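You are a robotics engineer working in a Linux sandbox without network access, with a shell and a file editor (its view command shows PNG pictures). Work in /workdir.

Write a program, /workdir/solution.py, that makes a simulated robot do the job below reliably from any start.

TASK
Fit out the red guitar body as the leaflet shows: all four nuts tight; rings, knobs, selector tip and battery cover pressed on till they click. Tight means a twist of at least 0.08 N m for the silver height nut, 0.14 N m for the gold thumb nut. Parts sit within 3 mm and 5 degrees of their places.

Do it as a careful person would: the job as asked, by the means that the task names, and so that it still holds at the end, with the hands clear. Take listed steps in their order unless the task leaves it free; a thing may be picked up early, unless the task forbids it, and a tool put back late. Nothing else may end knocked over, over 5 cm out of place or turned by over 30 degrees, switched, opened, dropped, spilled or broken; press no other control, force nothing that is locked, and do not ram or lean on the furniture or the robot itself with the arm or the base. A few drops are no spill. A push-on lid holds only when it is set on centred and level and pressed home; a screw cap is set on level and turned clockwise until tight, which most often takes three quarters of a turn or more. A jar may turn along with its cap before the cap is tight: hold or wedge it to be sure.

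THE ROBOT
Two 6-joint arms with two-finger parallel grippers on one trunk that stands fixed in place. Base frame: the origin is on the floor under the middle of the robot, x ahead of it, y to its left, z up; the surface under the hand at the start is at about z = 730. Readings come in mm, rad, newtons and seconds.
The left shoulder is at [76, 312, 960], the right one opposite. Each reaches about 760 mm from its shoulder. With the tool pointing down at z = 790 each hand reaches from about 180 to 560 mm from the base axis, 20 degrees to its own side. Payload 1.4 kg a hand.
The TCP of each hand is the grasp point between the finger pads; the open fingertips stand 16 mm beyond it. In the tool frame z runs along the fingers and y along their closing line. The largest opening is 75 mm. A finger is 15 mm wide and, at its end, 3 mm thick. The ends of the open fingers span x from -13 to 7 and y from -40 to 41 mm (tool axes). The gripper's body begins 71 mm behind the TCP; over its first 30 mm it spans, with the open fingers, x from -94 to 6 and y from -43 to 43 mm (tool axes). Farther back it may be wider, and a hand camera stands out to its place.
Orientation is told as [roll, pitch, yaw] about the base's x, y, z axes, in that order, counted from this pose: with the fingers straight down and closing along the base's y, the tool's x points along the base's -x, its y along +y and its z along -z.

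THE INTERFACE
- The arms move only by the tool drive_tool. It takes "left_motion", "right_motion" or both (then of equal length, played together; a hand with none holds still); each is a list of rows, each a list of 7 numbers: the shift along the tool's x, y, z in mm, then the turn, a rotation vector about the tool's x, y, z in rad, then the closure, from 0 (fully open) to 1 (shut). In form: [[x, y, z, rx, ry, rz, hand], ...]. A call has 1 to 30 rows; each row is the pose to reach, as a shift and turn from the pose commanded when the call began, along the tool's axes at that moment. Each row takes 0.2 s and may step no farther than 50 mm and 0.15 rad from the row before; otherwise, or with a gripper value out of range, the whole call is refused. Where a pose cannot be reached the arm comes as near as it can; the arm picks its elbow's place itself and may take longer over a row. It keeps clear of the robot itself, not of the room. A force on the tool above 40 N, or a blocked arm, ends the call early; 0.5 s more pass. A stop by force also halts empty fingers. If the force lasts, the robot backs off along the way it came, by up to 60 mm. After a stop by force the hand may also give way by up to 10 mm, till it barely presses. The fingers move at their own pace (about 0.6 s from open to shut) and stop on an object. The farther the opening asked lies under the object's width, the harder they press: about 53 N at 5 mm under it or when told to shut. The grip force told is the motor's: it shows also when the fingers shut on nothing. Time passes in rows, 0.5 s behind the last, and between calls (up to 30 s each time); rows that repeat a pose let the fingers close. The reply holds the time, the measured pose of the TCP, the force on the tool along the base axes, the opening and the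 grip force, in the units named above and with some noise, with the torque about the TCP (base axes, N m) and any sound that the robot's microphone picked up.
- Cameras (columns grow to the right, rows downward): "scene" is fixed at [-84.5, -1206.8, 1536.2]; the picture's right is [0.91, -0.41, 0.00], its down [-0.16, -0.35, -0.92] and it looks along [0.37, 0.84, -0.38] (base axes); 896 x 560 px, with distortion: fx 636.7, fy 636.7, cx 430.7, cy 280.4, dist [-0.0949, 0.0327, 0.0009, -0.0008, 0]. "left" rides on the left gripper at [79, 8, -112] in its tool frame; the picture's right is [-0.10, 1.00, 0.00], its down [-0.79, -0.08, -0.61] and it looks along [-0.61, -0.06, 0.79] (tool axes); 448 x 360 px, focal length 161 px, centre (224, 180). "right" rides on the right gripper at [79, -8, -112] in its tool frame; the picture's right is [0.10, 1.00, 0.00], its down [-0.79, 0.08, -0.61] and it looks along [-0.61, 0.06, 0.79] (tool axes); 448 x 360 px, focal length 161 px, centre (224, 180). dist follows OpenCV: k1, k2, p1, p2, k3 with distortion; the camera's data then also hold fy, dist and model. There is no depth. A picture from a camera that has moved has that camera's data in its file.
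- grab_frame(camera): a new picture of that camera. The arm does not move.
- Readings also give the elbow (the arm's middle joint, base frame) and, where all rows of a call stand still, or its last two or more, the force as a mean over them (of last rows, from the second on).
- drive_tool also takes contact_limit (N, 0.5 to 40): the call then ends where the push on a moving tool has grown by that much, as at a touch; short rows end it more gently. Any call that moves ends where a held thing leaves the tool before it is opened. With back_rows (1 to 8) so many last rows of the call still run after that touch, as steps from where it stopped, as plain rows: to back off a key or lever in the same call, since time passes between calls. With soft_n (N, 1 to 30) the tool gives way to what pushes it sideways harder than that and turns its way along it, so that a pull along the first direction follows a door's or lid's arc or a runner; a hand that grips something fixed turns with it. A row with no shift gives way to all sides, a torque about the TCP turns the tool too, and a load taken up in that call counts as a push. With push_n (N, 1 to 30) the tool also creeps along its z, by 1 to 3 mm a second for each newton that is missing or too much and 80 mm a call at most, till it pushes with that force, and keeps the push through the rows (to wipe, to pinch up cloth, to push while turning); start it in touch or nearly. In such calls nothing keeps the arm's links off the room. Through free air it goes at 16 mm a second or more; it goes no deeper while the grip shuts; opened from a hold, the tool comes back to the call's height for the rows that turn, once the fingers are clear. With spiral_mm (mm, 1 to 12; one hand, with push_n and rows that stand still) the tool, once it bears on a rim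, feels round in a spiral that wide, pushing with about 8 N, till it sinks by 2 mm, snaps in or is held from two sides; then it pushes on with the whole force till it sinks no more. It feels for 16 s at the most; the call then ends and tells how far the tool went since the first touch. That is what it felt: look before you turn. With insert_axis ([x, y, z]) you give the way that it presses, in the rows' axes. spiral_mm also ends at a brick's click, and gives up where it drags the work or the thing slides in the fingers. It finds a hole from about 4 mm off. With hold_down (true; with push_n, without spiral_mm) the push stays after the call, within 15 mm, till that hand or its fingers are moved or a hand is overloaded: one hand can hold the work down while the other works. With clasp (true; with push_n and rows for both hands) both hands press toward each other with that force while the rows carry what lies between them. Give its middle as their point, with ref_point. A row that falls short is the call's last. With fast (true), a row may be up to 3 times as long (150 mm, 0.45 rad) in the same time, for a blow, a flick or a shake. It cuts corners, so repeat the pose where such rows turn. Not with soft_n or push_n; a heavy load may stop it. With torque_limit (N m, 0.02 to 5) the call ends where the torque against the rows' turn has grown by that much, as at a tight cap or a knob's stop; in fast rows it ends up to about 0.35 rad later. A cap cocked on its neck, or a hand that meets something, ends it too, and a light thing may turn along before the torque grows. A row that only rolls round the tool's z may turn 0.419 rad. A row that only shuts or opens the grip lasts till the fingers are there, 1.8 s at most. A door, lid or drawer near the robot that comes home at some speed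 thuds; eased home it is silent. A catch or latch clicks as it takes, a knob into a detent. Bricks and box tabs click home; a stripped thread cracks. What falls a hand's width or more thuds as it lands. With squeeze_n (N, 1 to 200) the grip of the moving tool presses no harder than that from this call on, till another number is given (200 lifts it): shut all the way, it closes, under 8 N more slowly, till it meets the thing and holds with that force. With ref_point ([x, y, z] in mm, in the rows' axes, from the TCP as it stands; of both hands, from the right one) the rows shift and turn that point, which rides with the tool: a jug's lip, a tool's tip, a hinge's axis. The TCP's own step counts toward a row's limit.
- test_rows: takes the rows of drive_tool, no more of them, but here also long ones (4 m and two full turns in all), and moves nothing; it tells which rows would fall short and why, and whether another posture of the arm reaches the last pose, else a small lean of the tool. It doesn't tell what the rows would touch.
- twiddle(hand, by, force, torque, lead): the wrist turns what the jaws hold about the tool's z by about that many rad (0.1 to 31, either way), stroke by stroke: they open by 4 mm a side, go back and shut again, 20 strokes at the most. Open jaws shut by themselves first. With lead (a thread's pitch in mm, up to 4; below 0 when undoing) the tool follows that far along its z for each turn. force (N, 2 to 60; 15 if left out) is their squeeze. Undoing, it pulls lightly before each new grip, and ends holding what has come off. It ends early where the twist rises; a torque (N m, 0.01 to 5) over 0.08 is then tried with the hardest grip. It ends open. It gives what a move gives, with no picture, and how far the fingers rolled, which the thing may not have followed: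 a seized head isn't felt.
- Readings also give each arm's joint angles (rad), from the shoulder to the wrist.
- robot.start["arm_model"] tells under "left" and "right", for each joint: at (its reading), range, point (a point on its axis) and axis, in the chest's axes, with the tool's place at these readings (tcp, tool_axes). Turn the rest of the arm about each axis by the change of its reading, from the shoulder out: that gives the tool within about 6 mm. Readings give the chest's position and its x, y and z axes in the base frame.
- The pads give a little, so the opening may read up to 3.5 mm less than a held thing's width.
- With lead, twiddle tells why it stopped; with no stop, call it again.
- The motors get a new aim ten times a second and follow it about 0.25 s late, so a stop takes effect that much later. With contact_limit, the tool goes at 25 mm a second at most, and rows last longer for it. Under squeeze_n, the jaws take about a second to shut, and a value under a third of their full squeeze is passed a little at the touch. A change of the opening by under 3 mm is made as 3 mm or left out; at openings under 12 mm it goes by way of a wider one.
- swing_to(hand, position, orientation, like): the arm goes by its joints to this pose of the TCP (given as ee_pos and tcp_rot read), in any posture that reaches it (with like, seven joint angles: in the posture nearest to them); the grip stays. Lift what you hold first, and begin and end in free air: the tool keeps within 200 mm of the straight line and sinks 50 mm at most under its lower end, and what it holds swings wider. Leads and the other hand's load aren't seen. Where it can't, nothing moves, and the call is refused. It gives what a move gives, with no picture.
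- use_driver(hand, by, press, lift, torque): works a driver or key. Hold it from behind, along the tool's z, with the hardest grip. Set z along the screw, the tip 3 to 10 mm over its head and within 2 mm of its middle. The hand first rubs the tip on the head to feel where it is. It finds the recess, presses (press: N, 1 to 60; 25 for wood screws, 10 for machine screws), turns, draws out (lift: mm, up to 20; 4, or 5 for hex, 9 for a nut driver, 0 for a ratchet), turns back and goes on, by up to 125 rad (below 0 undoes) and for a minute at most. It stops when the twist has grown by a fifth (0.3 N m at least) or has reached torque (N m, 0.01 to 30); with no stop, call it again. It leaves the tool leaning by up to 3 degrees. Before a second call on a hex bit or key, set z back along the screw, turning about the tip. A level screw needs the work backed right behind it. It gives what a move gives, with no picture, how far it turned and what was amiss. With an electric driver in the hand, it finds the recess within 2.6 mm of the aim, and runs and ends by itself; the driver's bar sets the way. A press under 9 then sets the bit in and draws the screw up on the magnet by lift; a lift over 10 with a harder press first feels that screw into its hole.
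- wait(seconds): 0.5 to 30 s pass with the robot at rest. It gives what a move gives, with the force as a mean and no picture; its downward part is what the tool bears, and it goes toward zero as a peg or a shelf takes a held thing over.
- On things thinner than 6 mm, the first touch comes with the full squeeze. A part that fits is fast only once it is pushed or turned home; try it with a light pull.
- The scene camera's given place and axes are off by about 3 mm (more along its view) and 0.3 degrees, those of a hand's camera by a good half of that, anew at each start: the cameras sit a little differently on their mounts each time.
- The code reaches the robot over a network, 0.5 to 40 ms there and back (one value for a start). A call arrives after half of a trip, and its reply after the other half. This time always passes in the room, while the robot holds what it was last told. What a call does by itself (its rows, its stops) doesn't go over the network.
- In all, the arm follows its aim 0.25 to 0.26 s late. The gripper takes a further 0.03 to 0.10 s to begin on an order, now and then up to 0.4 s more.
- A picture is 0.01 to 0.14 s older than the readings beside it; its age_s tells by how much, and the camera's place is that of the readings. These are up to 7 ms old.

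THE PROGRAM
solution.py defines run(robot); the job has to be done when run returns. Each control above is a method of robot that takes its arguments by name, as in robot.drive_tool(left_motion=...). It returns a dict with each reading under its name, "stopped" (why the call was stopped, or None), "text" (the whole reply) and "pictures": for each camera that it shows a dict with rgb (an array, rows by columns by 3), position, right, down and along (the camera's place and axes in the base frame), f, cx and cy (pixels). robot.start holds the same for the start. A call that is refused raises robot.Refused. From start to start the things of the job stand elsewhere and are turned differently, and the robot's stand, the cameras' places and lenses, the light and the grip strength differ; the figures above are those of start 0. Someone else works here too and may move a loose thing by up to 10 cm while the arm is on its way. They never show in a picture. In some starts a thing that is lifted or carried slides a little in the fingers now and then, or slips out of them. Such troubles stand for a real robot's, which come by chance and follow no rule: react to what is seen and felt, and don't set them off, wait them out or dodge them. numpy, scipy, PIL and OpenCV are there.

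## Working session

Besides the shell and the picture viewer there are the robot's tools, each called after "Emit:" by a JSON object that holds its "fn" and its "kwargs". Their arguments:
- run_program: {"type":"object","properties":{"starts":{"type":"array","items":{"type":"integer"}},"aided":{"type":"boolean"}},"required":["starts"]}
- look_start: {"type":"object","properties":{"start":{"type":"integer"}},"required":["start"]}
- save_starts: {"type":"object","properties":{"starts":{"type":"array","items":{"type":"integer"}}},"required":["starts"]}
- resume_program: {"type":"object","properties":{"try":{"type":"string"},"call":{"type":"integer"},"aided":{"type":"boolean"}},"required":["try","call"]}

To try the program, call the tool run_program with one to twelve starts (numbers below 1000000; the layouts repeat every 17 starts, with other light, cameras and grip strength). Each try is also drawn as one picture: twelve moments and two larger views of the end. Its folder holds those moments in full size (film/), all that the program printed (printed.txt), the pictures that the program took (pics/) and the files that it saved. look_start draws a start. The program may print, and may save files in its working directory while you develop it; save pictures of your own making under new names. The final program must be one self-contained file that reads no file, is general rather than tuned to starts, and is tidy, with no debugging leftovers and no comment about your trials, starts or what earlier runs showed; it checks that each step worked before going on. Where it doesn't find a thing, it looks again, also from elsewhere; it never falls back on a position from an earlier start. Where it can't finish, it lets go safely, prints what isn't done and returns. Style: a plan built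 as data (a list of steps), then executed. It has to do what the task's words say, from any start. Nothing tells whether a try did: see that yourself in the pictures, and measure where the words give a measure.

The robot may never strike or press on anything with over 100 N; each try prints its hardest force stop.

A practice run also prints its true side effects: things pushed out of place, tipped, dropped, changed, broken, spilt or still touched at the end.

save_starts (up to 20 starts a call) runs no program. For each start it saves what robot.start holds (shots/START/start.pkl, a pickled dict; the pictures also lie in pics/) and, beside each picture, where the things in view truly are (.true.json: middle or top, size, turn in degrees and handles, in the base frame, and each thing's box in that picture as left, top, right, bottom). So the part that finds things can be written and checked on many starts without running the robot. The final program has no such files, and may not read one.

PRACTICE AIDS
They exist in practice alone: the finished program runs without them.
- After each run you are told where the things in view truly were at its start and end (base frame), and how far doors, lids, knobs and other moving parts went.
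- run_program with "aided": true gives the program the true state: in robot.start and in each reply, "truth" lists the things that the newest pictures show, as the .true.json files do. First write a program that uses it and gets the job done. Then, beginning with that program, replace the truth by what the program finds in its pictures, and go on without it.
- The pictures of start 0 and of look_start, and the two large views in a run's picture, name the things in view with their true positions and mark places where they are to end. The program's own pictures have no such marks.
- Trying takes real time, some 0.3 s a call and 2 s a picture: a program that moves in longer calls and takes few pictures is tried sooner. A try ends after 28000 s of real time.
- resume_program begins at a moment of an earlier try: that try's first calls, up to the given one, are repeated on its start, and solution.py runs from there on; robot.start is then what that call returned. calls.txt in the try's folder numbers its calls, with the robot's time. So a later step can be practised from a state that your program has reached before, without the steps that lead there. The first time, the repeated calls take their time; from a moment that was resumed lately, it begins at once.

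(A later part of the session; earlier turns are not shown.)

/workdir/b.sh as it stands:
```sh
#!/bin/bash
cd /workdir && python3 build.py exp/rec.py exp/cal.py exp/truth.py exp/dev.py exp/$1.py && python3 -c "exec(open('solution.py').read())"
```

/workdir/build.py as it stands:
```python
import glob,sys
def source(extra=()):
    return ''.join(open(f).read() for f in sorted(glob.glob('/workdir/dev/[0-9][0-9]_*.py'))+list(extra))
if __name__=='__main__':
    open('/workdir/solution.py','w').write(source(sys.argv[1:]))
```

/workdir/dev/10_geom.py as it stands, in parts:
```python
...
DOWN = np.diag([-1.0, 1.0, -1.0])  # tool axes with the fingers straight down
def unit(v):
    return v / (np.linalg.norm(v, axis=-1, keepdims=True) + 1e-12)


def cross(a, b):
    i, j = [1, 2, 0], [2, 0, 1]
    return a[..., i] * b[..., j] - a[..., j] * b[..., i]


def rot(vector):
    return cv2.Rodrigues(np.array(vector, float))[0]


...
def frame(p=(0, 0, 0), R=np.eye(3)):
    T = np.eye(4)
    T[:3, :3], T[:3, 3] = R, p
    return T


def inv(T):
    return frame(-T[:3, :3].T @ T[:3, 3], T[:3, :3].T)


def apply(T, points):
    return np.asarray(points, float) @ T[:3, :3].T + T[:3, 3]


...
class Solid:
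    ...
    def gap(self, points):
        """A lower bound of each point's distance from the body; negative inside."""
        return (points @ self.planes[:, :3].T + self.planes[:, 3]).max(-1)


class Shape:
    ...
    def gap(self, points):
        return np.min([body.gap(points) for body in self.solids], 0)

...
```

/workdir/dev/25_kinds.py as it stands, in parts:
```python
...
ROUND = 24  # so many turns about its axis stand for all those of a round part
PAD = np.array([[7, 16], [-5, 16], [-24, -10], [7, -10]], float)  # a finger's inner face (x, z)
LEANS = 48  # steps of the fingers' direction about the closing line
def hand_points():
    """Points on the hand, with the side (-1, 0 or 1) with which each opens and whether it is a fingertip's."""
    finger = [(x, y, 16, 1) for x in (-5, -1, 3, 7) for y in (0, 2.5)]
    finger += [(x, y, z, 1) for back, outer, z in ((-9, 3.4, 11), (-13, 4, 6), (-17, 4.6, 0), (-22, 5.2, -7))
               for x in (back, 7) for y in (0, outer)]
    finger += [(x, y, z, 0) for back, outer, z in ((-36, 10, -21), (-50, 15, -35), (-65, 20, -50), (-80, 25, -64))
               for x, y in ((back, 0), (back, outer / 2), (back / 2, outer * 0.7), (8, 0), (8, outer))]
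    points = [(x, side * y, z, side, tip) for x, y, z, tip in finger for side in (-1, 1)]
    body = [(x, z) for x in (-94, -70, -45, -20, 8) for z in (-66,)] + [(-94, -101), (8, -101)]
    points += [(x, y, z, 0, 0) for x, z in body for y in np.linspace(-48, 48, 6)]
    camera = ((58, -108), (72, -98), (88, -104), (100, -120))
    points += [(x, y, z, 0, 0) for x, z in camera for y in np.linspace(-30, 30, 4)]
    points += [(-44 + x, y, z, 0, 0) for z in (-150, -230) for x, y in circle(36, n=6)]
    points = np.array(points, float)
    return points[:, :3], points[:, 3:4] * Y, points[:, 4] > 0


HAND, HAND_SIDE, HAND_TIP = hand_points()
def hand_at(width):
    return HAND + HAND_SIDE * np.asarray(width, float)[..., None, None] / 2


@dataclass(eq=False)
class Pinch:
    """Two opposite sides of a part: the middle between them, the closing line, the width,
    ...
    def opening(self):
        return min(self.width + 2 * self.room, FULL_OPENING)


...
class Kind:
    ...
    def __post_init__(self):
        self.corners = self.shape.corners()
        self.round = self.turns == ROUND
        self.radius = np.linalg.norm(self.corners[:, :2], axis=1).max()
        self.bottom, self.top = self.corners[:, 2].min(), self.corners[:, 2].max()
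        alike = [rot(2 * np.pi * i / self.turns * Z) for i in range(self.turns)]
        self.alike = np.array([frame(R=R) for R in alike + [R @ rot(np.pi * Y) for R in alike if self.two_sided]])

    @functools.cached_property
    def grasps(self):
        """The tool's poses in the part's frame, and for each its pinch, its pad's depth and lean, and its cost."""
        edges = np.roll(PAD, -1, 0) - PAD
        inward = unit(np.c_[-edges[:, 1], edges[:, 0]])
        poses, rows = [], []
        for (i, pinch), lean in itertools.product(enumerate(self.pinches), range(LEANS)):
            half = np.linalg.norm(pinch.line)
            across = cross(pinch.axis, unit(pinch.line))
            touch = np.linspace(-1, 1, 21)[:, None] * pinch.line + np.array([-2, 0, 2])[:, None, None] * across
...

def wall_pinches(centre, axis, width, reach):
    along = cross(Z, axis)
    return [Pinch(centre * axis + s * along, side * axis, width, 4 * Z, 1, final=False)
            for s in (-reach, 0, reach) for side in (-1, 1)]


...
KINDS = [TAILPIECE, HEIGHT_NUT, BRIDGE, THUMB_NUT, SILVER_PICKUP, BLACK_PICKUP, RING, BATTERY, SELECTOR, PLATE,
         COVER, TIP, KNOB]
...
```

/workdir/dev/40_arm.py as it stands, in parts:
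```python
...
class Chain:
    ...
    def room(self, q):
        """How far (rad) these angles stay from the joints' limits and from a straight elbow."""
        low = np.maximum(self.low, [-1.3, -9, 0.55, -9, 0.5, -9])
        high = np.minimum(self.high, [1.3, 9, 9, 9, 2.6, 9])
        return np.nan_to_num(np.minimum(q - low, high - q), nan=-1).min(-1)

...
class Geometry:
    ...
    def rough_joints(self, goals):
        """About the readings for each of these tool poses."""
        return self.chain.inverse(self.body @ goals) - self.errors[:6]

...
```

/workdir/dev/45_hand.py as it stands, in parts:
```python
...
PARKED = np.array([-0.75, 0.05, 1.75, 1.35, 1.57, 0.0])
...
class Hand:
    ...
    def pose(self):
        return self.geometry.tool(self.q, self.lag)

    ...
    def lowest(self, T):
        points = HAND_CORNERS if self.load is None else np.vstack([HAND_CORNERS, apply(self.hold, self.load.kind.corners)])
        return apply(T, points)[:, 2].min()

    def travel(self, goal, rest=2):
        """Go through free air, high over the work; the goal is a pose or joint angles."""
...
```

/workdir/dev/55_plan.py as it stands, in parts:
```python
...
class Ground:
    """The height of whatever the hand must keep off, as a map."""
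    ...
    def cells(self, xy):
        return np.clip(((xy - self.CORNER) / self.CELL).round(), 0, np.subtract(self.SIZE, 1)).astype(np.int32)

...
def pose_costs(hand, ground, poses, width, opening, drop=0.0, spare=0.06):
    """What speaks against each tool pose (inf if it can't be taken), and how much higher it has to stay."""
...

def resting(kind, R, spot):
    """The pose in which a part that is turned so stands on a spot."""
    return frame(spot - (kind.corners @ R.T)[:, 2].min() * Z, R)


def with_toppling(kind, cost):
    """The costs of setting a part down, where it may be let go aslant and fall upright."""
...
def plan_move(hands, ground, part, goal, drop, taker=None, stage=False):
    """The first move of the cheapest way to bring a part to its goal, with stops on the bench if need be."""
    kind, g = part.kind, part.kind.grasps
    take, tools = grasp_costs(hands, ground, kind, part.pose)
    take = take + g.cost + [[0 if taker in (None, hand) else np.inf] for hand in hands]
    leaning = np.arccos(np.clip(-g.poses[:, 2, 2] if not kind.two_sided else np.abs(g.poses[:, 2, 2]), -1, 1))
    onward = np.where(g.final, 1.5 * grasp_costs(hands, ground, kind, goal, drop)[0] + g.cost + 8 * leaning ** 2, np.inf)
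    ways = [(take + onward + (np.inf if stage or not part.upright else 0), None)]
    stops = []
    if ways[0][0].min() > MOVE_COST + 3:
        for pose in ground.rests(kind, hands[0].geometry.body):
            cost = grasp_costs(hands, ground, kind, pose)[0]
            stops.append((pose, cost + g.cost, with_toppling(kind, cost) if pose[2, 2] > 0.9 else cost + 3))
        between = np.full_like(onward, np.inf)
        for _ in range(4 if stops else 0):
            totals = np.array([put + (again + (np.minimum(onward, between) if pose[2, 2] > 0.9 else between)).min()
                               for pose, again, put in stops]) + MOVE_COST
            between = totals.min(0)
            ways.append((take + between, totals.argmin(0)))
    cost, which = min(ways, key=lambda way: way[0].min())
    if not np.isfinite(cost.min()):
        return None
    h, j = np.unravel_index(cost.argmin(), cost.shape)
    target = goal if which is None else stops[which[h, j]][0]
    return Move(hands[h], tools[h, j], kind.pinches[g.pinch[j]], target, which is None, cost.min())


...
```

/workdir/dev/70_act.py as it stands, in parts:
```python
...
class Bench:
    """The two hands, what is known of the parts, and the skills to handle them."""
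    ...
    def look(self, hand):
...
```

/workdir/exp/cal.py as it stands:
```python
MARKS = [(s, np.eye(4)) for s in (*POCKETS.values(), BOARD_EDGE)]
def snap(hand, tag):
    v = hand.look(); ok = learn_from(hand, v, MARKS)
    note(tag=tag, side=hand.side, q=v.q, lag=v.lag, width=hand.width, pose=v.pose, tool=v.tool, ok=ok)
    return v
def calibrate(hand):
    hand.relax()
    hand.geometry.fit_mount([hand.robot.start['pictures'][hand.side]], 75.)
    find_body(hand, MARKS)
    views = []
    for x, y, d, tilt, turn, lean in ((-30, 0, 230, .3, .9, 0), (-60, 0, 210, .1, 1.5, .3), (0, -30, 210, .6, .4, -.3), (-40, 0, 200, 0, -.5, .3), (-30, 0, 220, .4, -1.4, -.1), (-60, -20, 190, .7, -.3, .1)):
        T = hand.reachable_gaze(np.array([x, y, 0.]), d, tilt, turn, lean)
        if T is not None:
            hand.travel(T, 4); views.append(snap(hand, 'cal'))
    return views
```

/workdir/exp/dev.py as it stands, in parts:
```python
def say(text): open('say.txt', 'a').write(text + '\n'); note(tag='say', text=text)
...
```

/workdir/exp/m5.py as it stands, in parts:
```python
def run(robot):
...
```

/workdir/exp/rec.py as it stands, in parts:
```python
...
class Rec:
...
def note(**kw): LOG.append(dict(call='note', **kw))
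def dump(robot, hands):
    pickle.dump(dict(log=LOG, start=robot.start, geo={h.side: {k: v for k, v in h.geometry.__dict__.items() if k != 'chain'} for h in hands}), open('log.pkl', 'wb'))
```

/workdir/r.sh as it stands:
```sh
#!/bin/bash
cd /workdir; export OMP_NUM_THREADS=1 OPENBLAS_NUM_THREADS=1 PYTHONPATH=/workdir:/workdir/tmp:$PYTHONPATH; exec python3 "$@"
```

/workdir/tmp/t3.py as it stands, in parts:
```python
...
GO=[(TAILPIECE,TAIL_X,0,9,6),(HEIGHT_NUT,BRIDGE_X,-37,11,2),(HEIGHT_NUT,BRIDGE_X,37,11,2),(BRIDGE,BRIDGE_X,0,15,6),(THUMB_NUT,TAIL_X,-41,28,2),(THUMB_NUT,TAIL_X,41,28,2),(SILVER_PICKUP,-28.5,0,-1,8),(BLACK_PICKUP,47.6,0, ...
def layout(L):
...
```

```bash
cd /workdir
python3 - <<'E'
p='dev/25_kinds.py'; s=open(p).read()
s=s.replace("PAD = np.array([[7, 16], [-5, 16], [-24, -10], [7, -10]], float)","PAD = np.array([[7, 16], [-7, 16], [-22, -10], [7, -10]], float)")
s=s.replace("for x in (-5, -1, 3, 7) for y in (0, 2.5)]","for x in (-7.5, -2.5, 2.5, 7) for y in (0, 2.5)]").replace("((-9, 3.4, 11), (-13, 4, 6),","((-10.5, 3.4, 11), (-13.5, 4, 6),")
s=s.replace("(-65, 20, -50), (-80, 25, -64))","(-92, 20, -50), (-92, 25, -64))").replace("np.linspace(-48, 48, 6)","np.linspace(-44, 44, 6)")
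open(p,'w').write(s)
E
cat > tmp/t4.py <<'E'
from t3 import *
def why(L,step,n=4):
    hands,parts,body=layout(L)
    for kind,x,y,z,drop in GO[:step]:
        p=[p for p in parts if p.kind is kind and not p.fitted][0]; p.fitted=True; p.pose=frame([x,y,z-(5 if 'nut' in kind.name else 0)])
    kind,x,y,z,drop=GO[step]; p=[p for p in parts if p.kind is kind and not p.fitted][0]; gr=Ground([q for q in parts if q is not p]); g=kind.grasps
    T=(frame([x,y,z])@kind.alike)[:,None]@g.poses; tilt=np.degrees(np.arccos(np.abs(g.poses[:,2,2]))); low=np.array([(apply(P,hand_at(w))[:,2]).min()-kind.bottom for P,w in zip(g.poses,g.width)])
    print('L',L,kind.name,len(g.cost))
    for h in hands:
        c,l=pose_costs(h,gr,T,g.width,g.opening,99); l=np.where(np.isfinite(c),l,np.inf); a=l.argmin(0); l=l.min(0); ok=np.isfinite(l)&g.final&(low>-1)
        for j in sorted(np.flatnonzero(ok),key=lambda j:l[j]+.1*g.cost[j])[:n]:
            P=apply(T[a[j],j],hand_at(g.opening[j])); cl=gr.cells(P[:,:2]); k=(P[:,2]-gr.maps[HAND_TIP.astype(int),cl[:,1],cl[:,0]]).argmin()
            print('  ',h.side,'tilt %.0f lift %.1f low %.1f cost %.1f pinch %d'%(tilt[j],l[j],low[j],g.cost[j],g.pinch[j]),HAND[k],P[k].round())
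if __name__=='__main__':
    why(4,2); why(10,2,2); why(10,10,2); why(4,13,2); why(10,13,2); why(4,8,2)
E
./r.sh tmp/t4.py
```

```text
L 4 height nut 906
   left tilt 38 lift 0.0 low -0.3 cost 2.7 pinch 0 [ 7.  0. 16.] [-75.  19.   7.]
   left tilt 45 lift 0.0 low -0.9 cost 3.0 pinch 0 [ 7.  0. 16.] [-79.  18.   6.]
   right tilt 38 lift 0.0 low -0.3 cost 2.7 pinch 0 [ 7.  0. 16.] [-60.  36.   7.]
   right tilt 45 lift 0.0 low -0.9 cost 3.0 pinch 0 [ 7.  0. 16.] [-61.  32.   6.]
L 10 height nut 906
   left tilt 38 lift 0.0 low -0.3 cost 2.7 pinch 0 [ 7.  0. 16.] [-70.  20.   7.]
   left tilt 45 lift 0.0 low -0.9 cost 3.0 pinch 0 [  8.  10. -21.] [-121.   45.   32.]
   right tilt 38 lift 0.0 low -0.3 cost 2.7 pinch 0 [ 7.  0. 16.] [-61.  31.   7.]
   right tilt 45 lift 0.0 low -0.9 cost 3.0 pinch 0 [ 7.  0. 16.] [-63.  28.   6.]
L 10 battery 1540
   left tilt 53 lift 31.3 low 5.4 cost 3.2 pinch 1 [ 72.  30. -98.] [-119.  -47.    1.]
   left tilt 53 lift 33.7 low 2.9 cost 2.2 pinch 1 [ 72.  30. -98.] [-119.  -46.   -2.]
   right tilt 45 lift 24.1 low 5.0 cost 2.8 pinch 1 [  8.   0. -21.] [-120.   55.    8.]
   right tilt 45 lift 25.5 low 3.6 cost 2.1 pinch 1 [  8.   0. -21.] [-120.   56.    7.]
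L 4 battery cover 38
L 10 battery cover 38
L 4 ring 3972
   left tilt 38 lift 1.1 low -0.3 cost 2.7 pinch 0 [ 7.  0. 16.] [ 6. -6. -0.]
   left tilt 45 lift 1.7 low -0.9 cost 3.0 pinch 0 [ 7.  0. 16.] [ 6. -5. -1.]
   right tilt 30 lift 0.3 low 0.5 cost 2.5 pinch 0 [ 7.  0. 16.] [ 6. -6.  0.]
   right tilt 38 lift 1.1 low -0.3 cost 2.7 pinch 0 [ 7.  0. 16.] [ 6. -6. -0.]
```

```bash
cd /workdir && python3 - <<'E'
p='dev/25_kinds.py'; s=open(p).read()
a=s.index('    @functools.cached_property\n    def grasps'); b=s.index('def wall_pinches')
s=s[:a]+'''    def pad_spots(self, pinch, R):
        """Where on the pads a pinch may lie, the best place for each height, with the length that they touch."""
        spots = np.array([[x, 0, z] for x in np.arange(-8, 14.0) for z in np.arange(0, 25.0)])
        across = cross(pinch.axis, unit(pinch.line))
        touch = np.linspace(-1, 1, 15)[:, None] * pinch.line + np.array([-2, 0, 2])[:, None, None] * across
        edges = np.roll(PAD, -1, 0) - PAD
        inward = unit(np.c_[-edges[:, 1], edges[:, 0]])
        on_pad = (touch @ R + spots[:, None, None])[..., ::2] @ inward.T - (PAD * inward).sum(1)
        lengths = np.clip(on_pad.min(-1) + 0.5, 0, 1).mean(-1) * 2 * np.linalg.norm(pinch.line)
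        held = np.minimum(0.7 * lengths.min(1) + 0.3 * lengths.mean(1), 12) - 0.03 * np.abs(spots[:, 0] - 1)
        best = set()
        for up in self.lies:
            if abs(up @ pinch.axis) < 0.5 and abs(up @ R[:, 2]) > 0.3 and (self.two_sided or up @ R[:, 2] < 0):
                levels = (spots @ (up @ R) / max(1, self.top / 5)).round()
                best |= {np.where(levels == level, held, 0).argmax() for level in np.unique(levels[held > 2.5])}
        return [(spots[i], held[i]) for i in sorted(best)]

    @functools.cached_property
    def grasps(self):
        """The tool's poses in the part's frame, and for each its pinch, its lean and its cost."""
        poses, rows = [], []
        for (i, pinch), lean in itertools.product(enumerate(self.pinches), range(LEANS)):
            along = rot(2 * np.pi * lean / LEANS * pinch.axis) @ (-Z if abs(pinch.axis[2]) < 0.5 else X)
            R = np.c_[cross(pinch.axis, along), pinch.axis, along]
            for spot, held in self.pad_spots(pinch, R):
                T = frame(pinch.centre - R @ spot, R)
                if self.shape.gap(apply(T, hand_at(pinch.width + 2) + 2 * Z)).min() > 0:
                    poses.append(T)
                    rows.append((i, lean, pinch.cost + 8 / held, pinch.width, pinch.opening, pinch.final))
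        pinch, lean, cost, width, opening, final = np.array(rows).T
        return SimpleNamespace(poses=np.array(poses), pinch=pinch.astype(int), lean=lean.astype(int),
                               cost=cost, width=width, opening=opening, final=final > 0)

    @functools.cached_property
    def toppled(self):
        """For each slant, and each grasp of the part held so aslant, the like grasp of the upright part."""
        g, steps, found = self.grasps, round(self.topple * LEANS / (2 * np.pi)), {}
        for step, j in itertools.product(range(-steps, steps + 1), range(len(g.cost))):
            R = rot(2 * np.pi * step / LEANS * g.poses[j, :3, 1])
            place = resting(self, R, self.bottom * Z) @ g.poses[j, :, 3]
            like = (g.pinch == g.pinch[j]) & (g.lean == (g.lean[j] + step) % LEANS)
            far = np.where(like, np.abs(g.poses[:, 2, 3] - place[2]), np.inf)
            found.setdefault(step, []).append(far.argmin() if like.any() else j)
        return found


def resting(kind, R, spot):
    """The pose in which a part that is turned so stands on a spot."""
    return frame(spot - (kind.corners @ R.T)[:, 2].min() * Z, R)


'''+s[b:]
open(p,'w').write(s)
p='dev/55_plan.py'; s=open(p).read()
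a=s.index('def resting('); b=s.index('@dataclass\nclass Move')
s=s[:a]+s[b:]
s=s.replace('''            stops.append((pose, cost + g.cost, with_toppling(kind, cost) if pose[2, 2] > 0.9 else cost + 3))''','''            aslant = np.min([cost[:, like] + 0.4 * abs(step) for step, like in kind.toppled.items()], 0)
            stops.append((pose, cost + g.cost, aslant if pose[2, 2] > 0.9 else cost + 3))''')
open(p,'w').write(s)
E
cat >> tmp/t4.py <<'E'
    for k in KINDS: t=time.time(); n=len(k.grasps.cost); k.toppled; print(k.name,n,'%.1fs'%(time.time()-t),end='; ')
E
./r.sh tmp/t4.py
```

```text
L 4 height nut 2312
   left tilt 45 lift 0.0 low -0.2 cost 1.3 pinch 0 [ 7.  0. 16.] [-75.  20.   7.]
   left tilt 53 lift 0.0 low -0.2 cost 1.3 pinch 0 [ 7.  0. 16.] [-74.  20.   7.]
   left tilt 38 lift 0.0 low -0.2 cost 1.3 pinch 0 [ 7.  0. 16.] [-71.  21.   7.]
   left tilt 38 lift 0.0 low 0.6 cost 1.6 pinch 0 [ 7.  0. 16.] [-71.  21.   8.]
   right tilt 45 lift 0.0 low -0.2 cost 1.3 pinch 0 [ 7.  0. 16.] [-61.  37.   7.]
   right tilt 53 lift 0.0 low -0.2 cost 1.3 pinch 0 [ 7.  0. 16.] [-62.  33.   7.]
   right tilt 38 lift 0.0 low -0.2 cost 1.3 pinch 0 [ 7.  0. 16.] [-63.  46.   7.]
   right tilt 38 lift 0.0 low 0.6 cost 1.6 pinch 0 [ 7.  0. 16.] [-63.  45.   8.]
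L 10 height nut 2312
   left tilt 45 lift 0.0 low -0.2 cost 1.3 pinch 0 [ 7.  0. 16.] [-70.  21.   7.]
   left tilt 53 lift 0.0 low -0.2 cost 1.3 pinch 0 [ 7.  0. 16.] [-74.  20.   7.]
   right tilt 45 lift 0.0 low -0.2 cost 1.3 pinch 0 [ 7.  0. 16.] [-62.  32.   7.]
   right tilt 53 lift 0.0 low -0.2 cost 1.3 pinch 0 [ 7.  0. 16.] [-63.  28.   7.]
L 10 battery 2210
   left tilt 53 lift 34.2 low 11.5 cost 3.3 pinch 1 [  88.   30. -104.] [-119.  -55.   -2.]
   left tilt 53 lift 36.2 low 9.5 cost 2.6 pinch 1 [  88.   30. -104.] [-119.  -55.   -4.]
   right tilt 45 lift 29.7 low -0.7 cost 1.7 pinch 1 [  8.   0. -21.] [-120.   58.    2.]
   right tilt 53 lift 34.2 low 11.5 cost 3.3 pinch 1 [  88.   30. -104.] [-119.  -55.   -2.]
L 4 battery cover 80
   left tilt 45 lift 0.0 low 10.9 cost 2.2 pinch 1 [  8.  10. -21.] [-123.   60.   32.]
   left tilt 45 lift 0.0 low 12.3 cost 2.9 pinch 1 [  8.  10. -21.] [-123.   60.   34.]
   right tilt 60 lift 33.6 low -0.0 cost 2.7 pinch 1 [  88.   30. -104.] [-119.  -56.   -2.]
L 10 battery cover 80
   left tilt 53 lift 15.6 low 11.6 cost 2.4 pinch 1 [  88.   30. -104.] [-119.  -56.   16.]
   left tilt 53 lift 17.6 low 9.6 cost 1.8 pinch 1 [  88.   30. -104.] [-119.  -55.   14.]
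   right tilt 53 lift 15.6 low 11.6 cost 2.4 pinch 1 [  88.   30. -104.] [-119.  -56.   16.]
   right tilt 53 lift 17.6 low 9.6 cost 1.8 pinch 1 [  88.   30. -104.] [-119.  -55.   14.]
L 4 ring 3741
   left tilt 38 lift 0.0 low 2.0 cost 2.1 pinch 0 [ 7.  0. 16.] [ 6. -1.  2.]
   left tilt 45 lift 0.0 low 1.9 cost 2.2 pinch 0 [ 7.  0. 16.] [ 6. -1.  2.]
   right tilt 30 lift 0.0 low 1.3 cost 1.7 pinch 0 [ 7.  0. 16.] [ 6. -1.  1.]
   right tilt 38 lift 0.0 low 2.0 cost 2.1 pinch 0 [ 7.  0. 16.] [ 6. -1.  2.]
tailpiece 4190 0.9s; height nut 2312 0.5s; bridge 5058 0.9s; thumb nut 2049 0.8s; silver pickup 1630 0.7s; black pickup 1630 0.7s; ring 3741 0.1s; battery 2210 0.4s; selector 396 0.3s; control plate 657 1.4s; battery cover 80 0.0s; selector tip 445 0.2s; knob 1032 0.4s; 
```

```bash
cd /workdir && cat > exp/m6.py <<'E'
def run(robot):
    robot = Rec(robot); bench = Bench(robot); L, R = bench.hands; rng = np.random.default_rng(0)
    try:
        for hand in sorted(bench.hands, key=lambda h: h.q[0]): hand.travel(PARKED, 0)
        for turn in (-1.2, -.2, .6):
            for sign in (1, -1):
                T = frame([380, -120, 110], rot(sign * turn * Z) @ DOWN)
                if R.chain.room(R.geometry.rough_joints(T)) < .05: continue
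                R.travel(T, 2); target = apply(R.pose, [80, -8, -110]); best = None
                for _ in range(6000):
                    G = frame(target + rng.normal(0, 1, 3) * 130 + [0, 150, -60], rot(rng.normal(0, .7, 3)) @ DOWN)
                    if L.chain.room(L.geometry.rough_joints(G)) < .1 or L.lowest(G) < 50: continue
                    c = apply(inv(G @ L.geometry.mount), target); a, b = apply(G, hand_at(75)), apply(T, hand_at(75))
                    if c[2] < 50 or abs(c[0]) > .8 * c[2] or not -.8 * c[2] < c[1] < -.1 * c[2] or a[:, 0].min() < 170: continue
                    if np.linalg.norm(a[:, None] - b, axis=2).min() > 60 and (best is None or np.linalg.norm(c) < best[0]): best = (np.linalg.norm(c), G)
                if best:
                    L.travel(best[1], 4); v = L.look(); note(tag='cam', view=v.pose, other=R.pose); L.travel(PARKED, 0)
    except Exception:
        say(traceback.format_exc())
    dump(robot, bench.hands)
E
./b.sh m6 && echo ok
```

```text
ok
```

Emit:
{"fn": "run_program", "kwargs": {"starts": [9]}}

```text
start 9: the program ran to its end; ended at 74 s after 27 calls; force stops 0; side effects: none; picture: runs/020_start9/film.png
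truly, at the start (base frame, mm): black guitar pickup middle [436.0, 425.0, 755.0], turned -90.0 degrees; silver guitar pickup middle [439.0, 356.0, 755.0], turned -123.0 degrees; silver guitar bridge middle [505.0, 451.0, 747.0], turned -16.0 degrees; gold tailpiece middle [295.0, 455.0, 748.0], turned 21.0 degrees; silver control plate middle [615.0, -261.0, 754.0], turned 120.0 degrees; pickup selector middle [579.0, -341.0, 763.0], turned 171.0 degrees; blue preamp battery middle [455.0, -304.0, 750.0], turned 83.0 degrees; cream pickup ring middle [604.0, 371.0, 747.0], turned -128.0 degrees; silver height nut middle [282.0, 169.0, 746.0], turned -36.0 degrees; gold thumb nut middle [263.0, 77.0, 740.0], turned -82.0 degrees; silver height nut middle [435.0, 273.0, 746.0], turned -15.0 degrees; gold thumb nut middle [623.0, 240.0, 736.0], turned 94.0 degrees; black control knob middle [337.0, -161.0, 750.0], turned 9.0 degrees; black control knob middle [492.0, -206.0, 750.0], turned 88.0 degrees; orange selector tip middle [455.0, -225.0, 748.0], turned 124.0 degrees; black battery cover middle [405.0, -380.0, 748.0], turned 8.0 degrees
truly, at the end (base frame, mm): black guitar pickup middle [436.0, 425.0, 755.0], turned -90.0 degrees; silver guitar pickup middle [439.0, 356.0, 755.0], turned -123.0 degrees; silver guitar bridge middle [505.0, 451.0, 747.0], turned -16.0 degrees; gold tailpiece middle [295.0, 455.0, 748.0], turned 21.0 degrees; silver control plate middle [615.0, -261.0, 754.0], turned 120.0 degrees; pickup selector middle [579.0, -341.0, 763.0], turned 171.0 degrees; blue preamp battery middle [455.0, -304.0, 750.0], turned 83.0 degrees; cream pickup ring middle [629.0, 476.0, 742.0], turned -103.0 degrees; cream pickup ring middle [604.0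, 371.0, 747.0], turned -128.0 degrees; silver height nut middle [282.0, 169.0, 746.0], turned -36.0 degrees; gold thumb nut middle [263.0, 77.0, 740.0], turned -82.0 degrees; silver height nut middle [435.0, 273.0, 746.0], turned -15.0 degrees; gold thumb nut middle [623.0, 240.0, 736.0], turned 94.0 degrees; black control knob middle [337.0, -161.0, 750.0], turned 9.0 degrees; black control knob middle [492.0, -206.0, 750.0], turned 88.0 degrees; orange selector tip middle [455.0, -225.0, 748.0], turned 124.0 degrees
```

```bash
cd /workdir; tail -5 tmp/net2.log; ls; wc -l dev/*.py exp/*.py *.py
```

```text
100 8s loss 0.0976 up 0.149 [0.99 0.67 0.43 0.57 0.53 0.8  0.75 0.73 0.62 0.47 0.64 0.1  0.54 0.62]
1000 78s loss 0.2487 up 0.160 [0.98 0.67 0.31 0.51 0.41 0.54 0.51 0.62 0.57 0.43 0.34 0.11 0.52 0.55]
5000 392s loss 0.2279 up 0.149 [0.98 0.55 0.36 0.26 0.36 0.71 0.77 0.49 0.38 0.33 0.56 0.05 0.06 0.65]
10000 789s loss 0.2229 up 0.202 [0.99 0.71 0.41 0.59 0.43 0.73 0.73 0.69 0.55 0.44 0.53 0.11 0.38 0.37]
b.sh
build.py
data
dev
exp
label.py
label2.py
label3.py
label4.py
lib.py
net.py
off.py
pics
r.sh
rl.py
runs
shots
solution.py
start0
tmp
tools.py
truthlist.py
vl.py
   204 dev/10_geom.py
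   135 dev/20_shapes.py
   180 dev/25_kinds.py
   122 dev/30_fit.py
   162 dev/40_arm.py
   206 dev/45_hand.py
    59 dev/50_body.py
   155 dev/55_plan.py
   184 dev/70_act.py
    28 dev/base0.py
    73 dev/base1.py
    25 dev/kin0.py
    15 exp/cal.py
    30 exp/dev.py
    48 exp/glide.py
    14 exp/m1.py
    25 exp/m2.py
    31 exp/m3.py
    52 exp/m4.py
    32 exp/m5.py
    20 exp/m6.py
    21 exp/rec.py
    36 exp/survey.py
    11 exp/truth.py
     5 build.py
    45 label.py
    32 label2.py
    54 label3.py
    67 label4.py
    43 lib.py
   115 net.py
    32 off.py
    13 rl.py
  1504 solution.py
    34 tools.py
    15 truthlist.py
    13 vl.py
  3840 total
```

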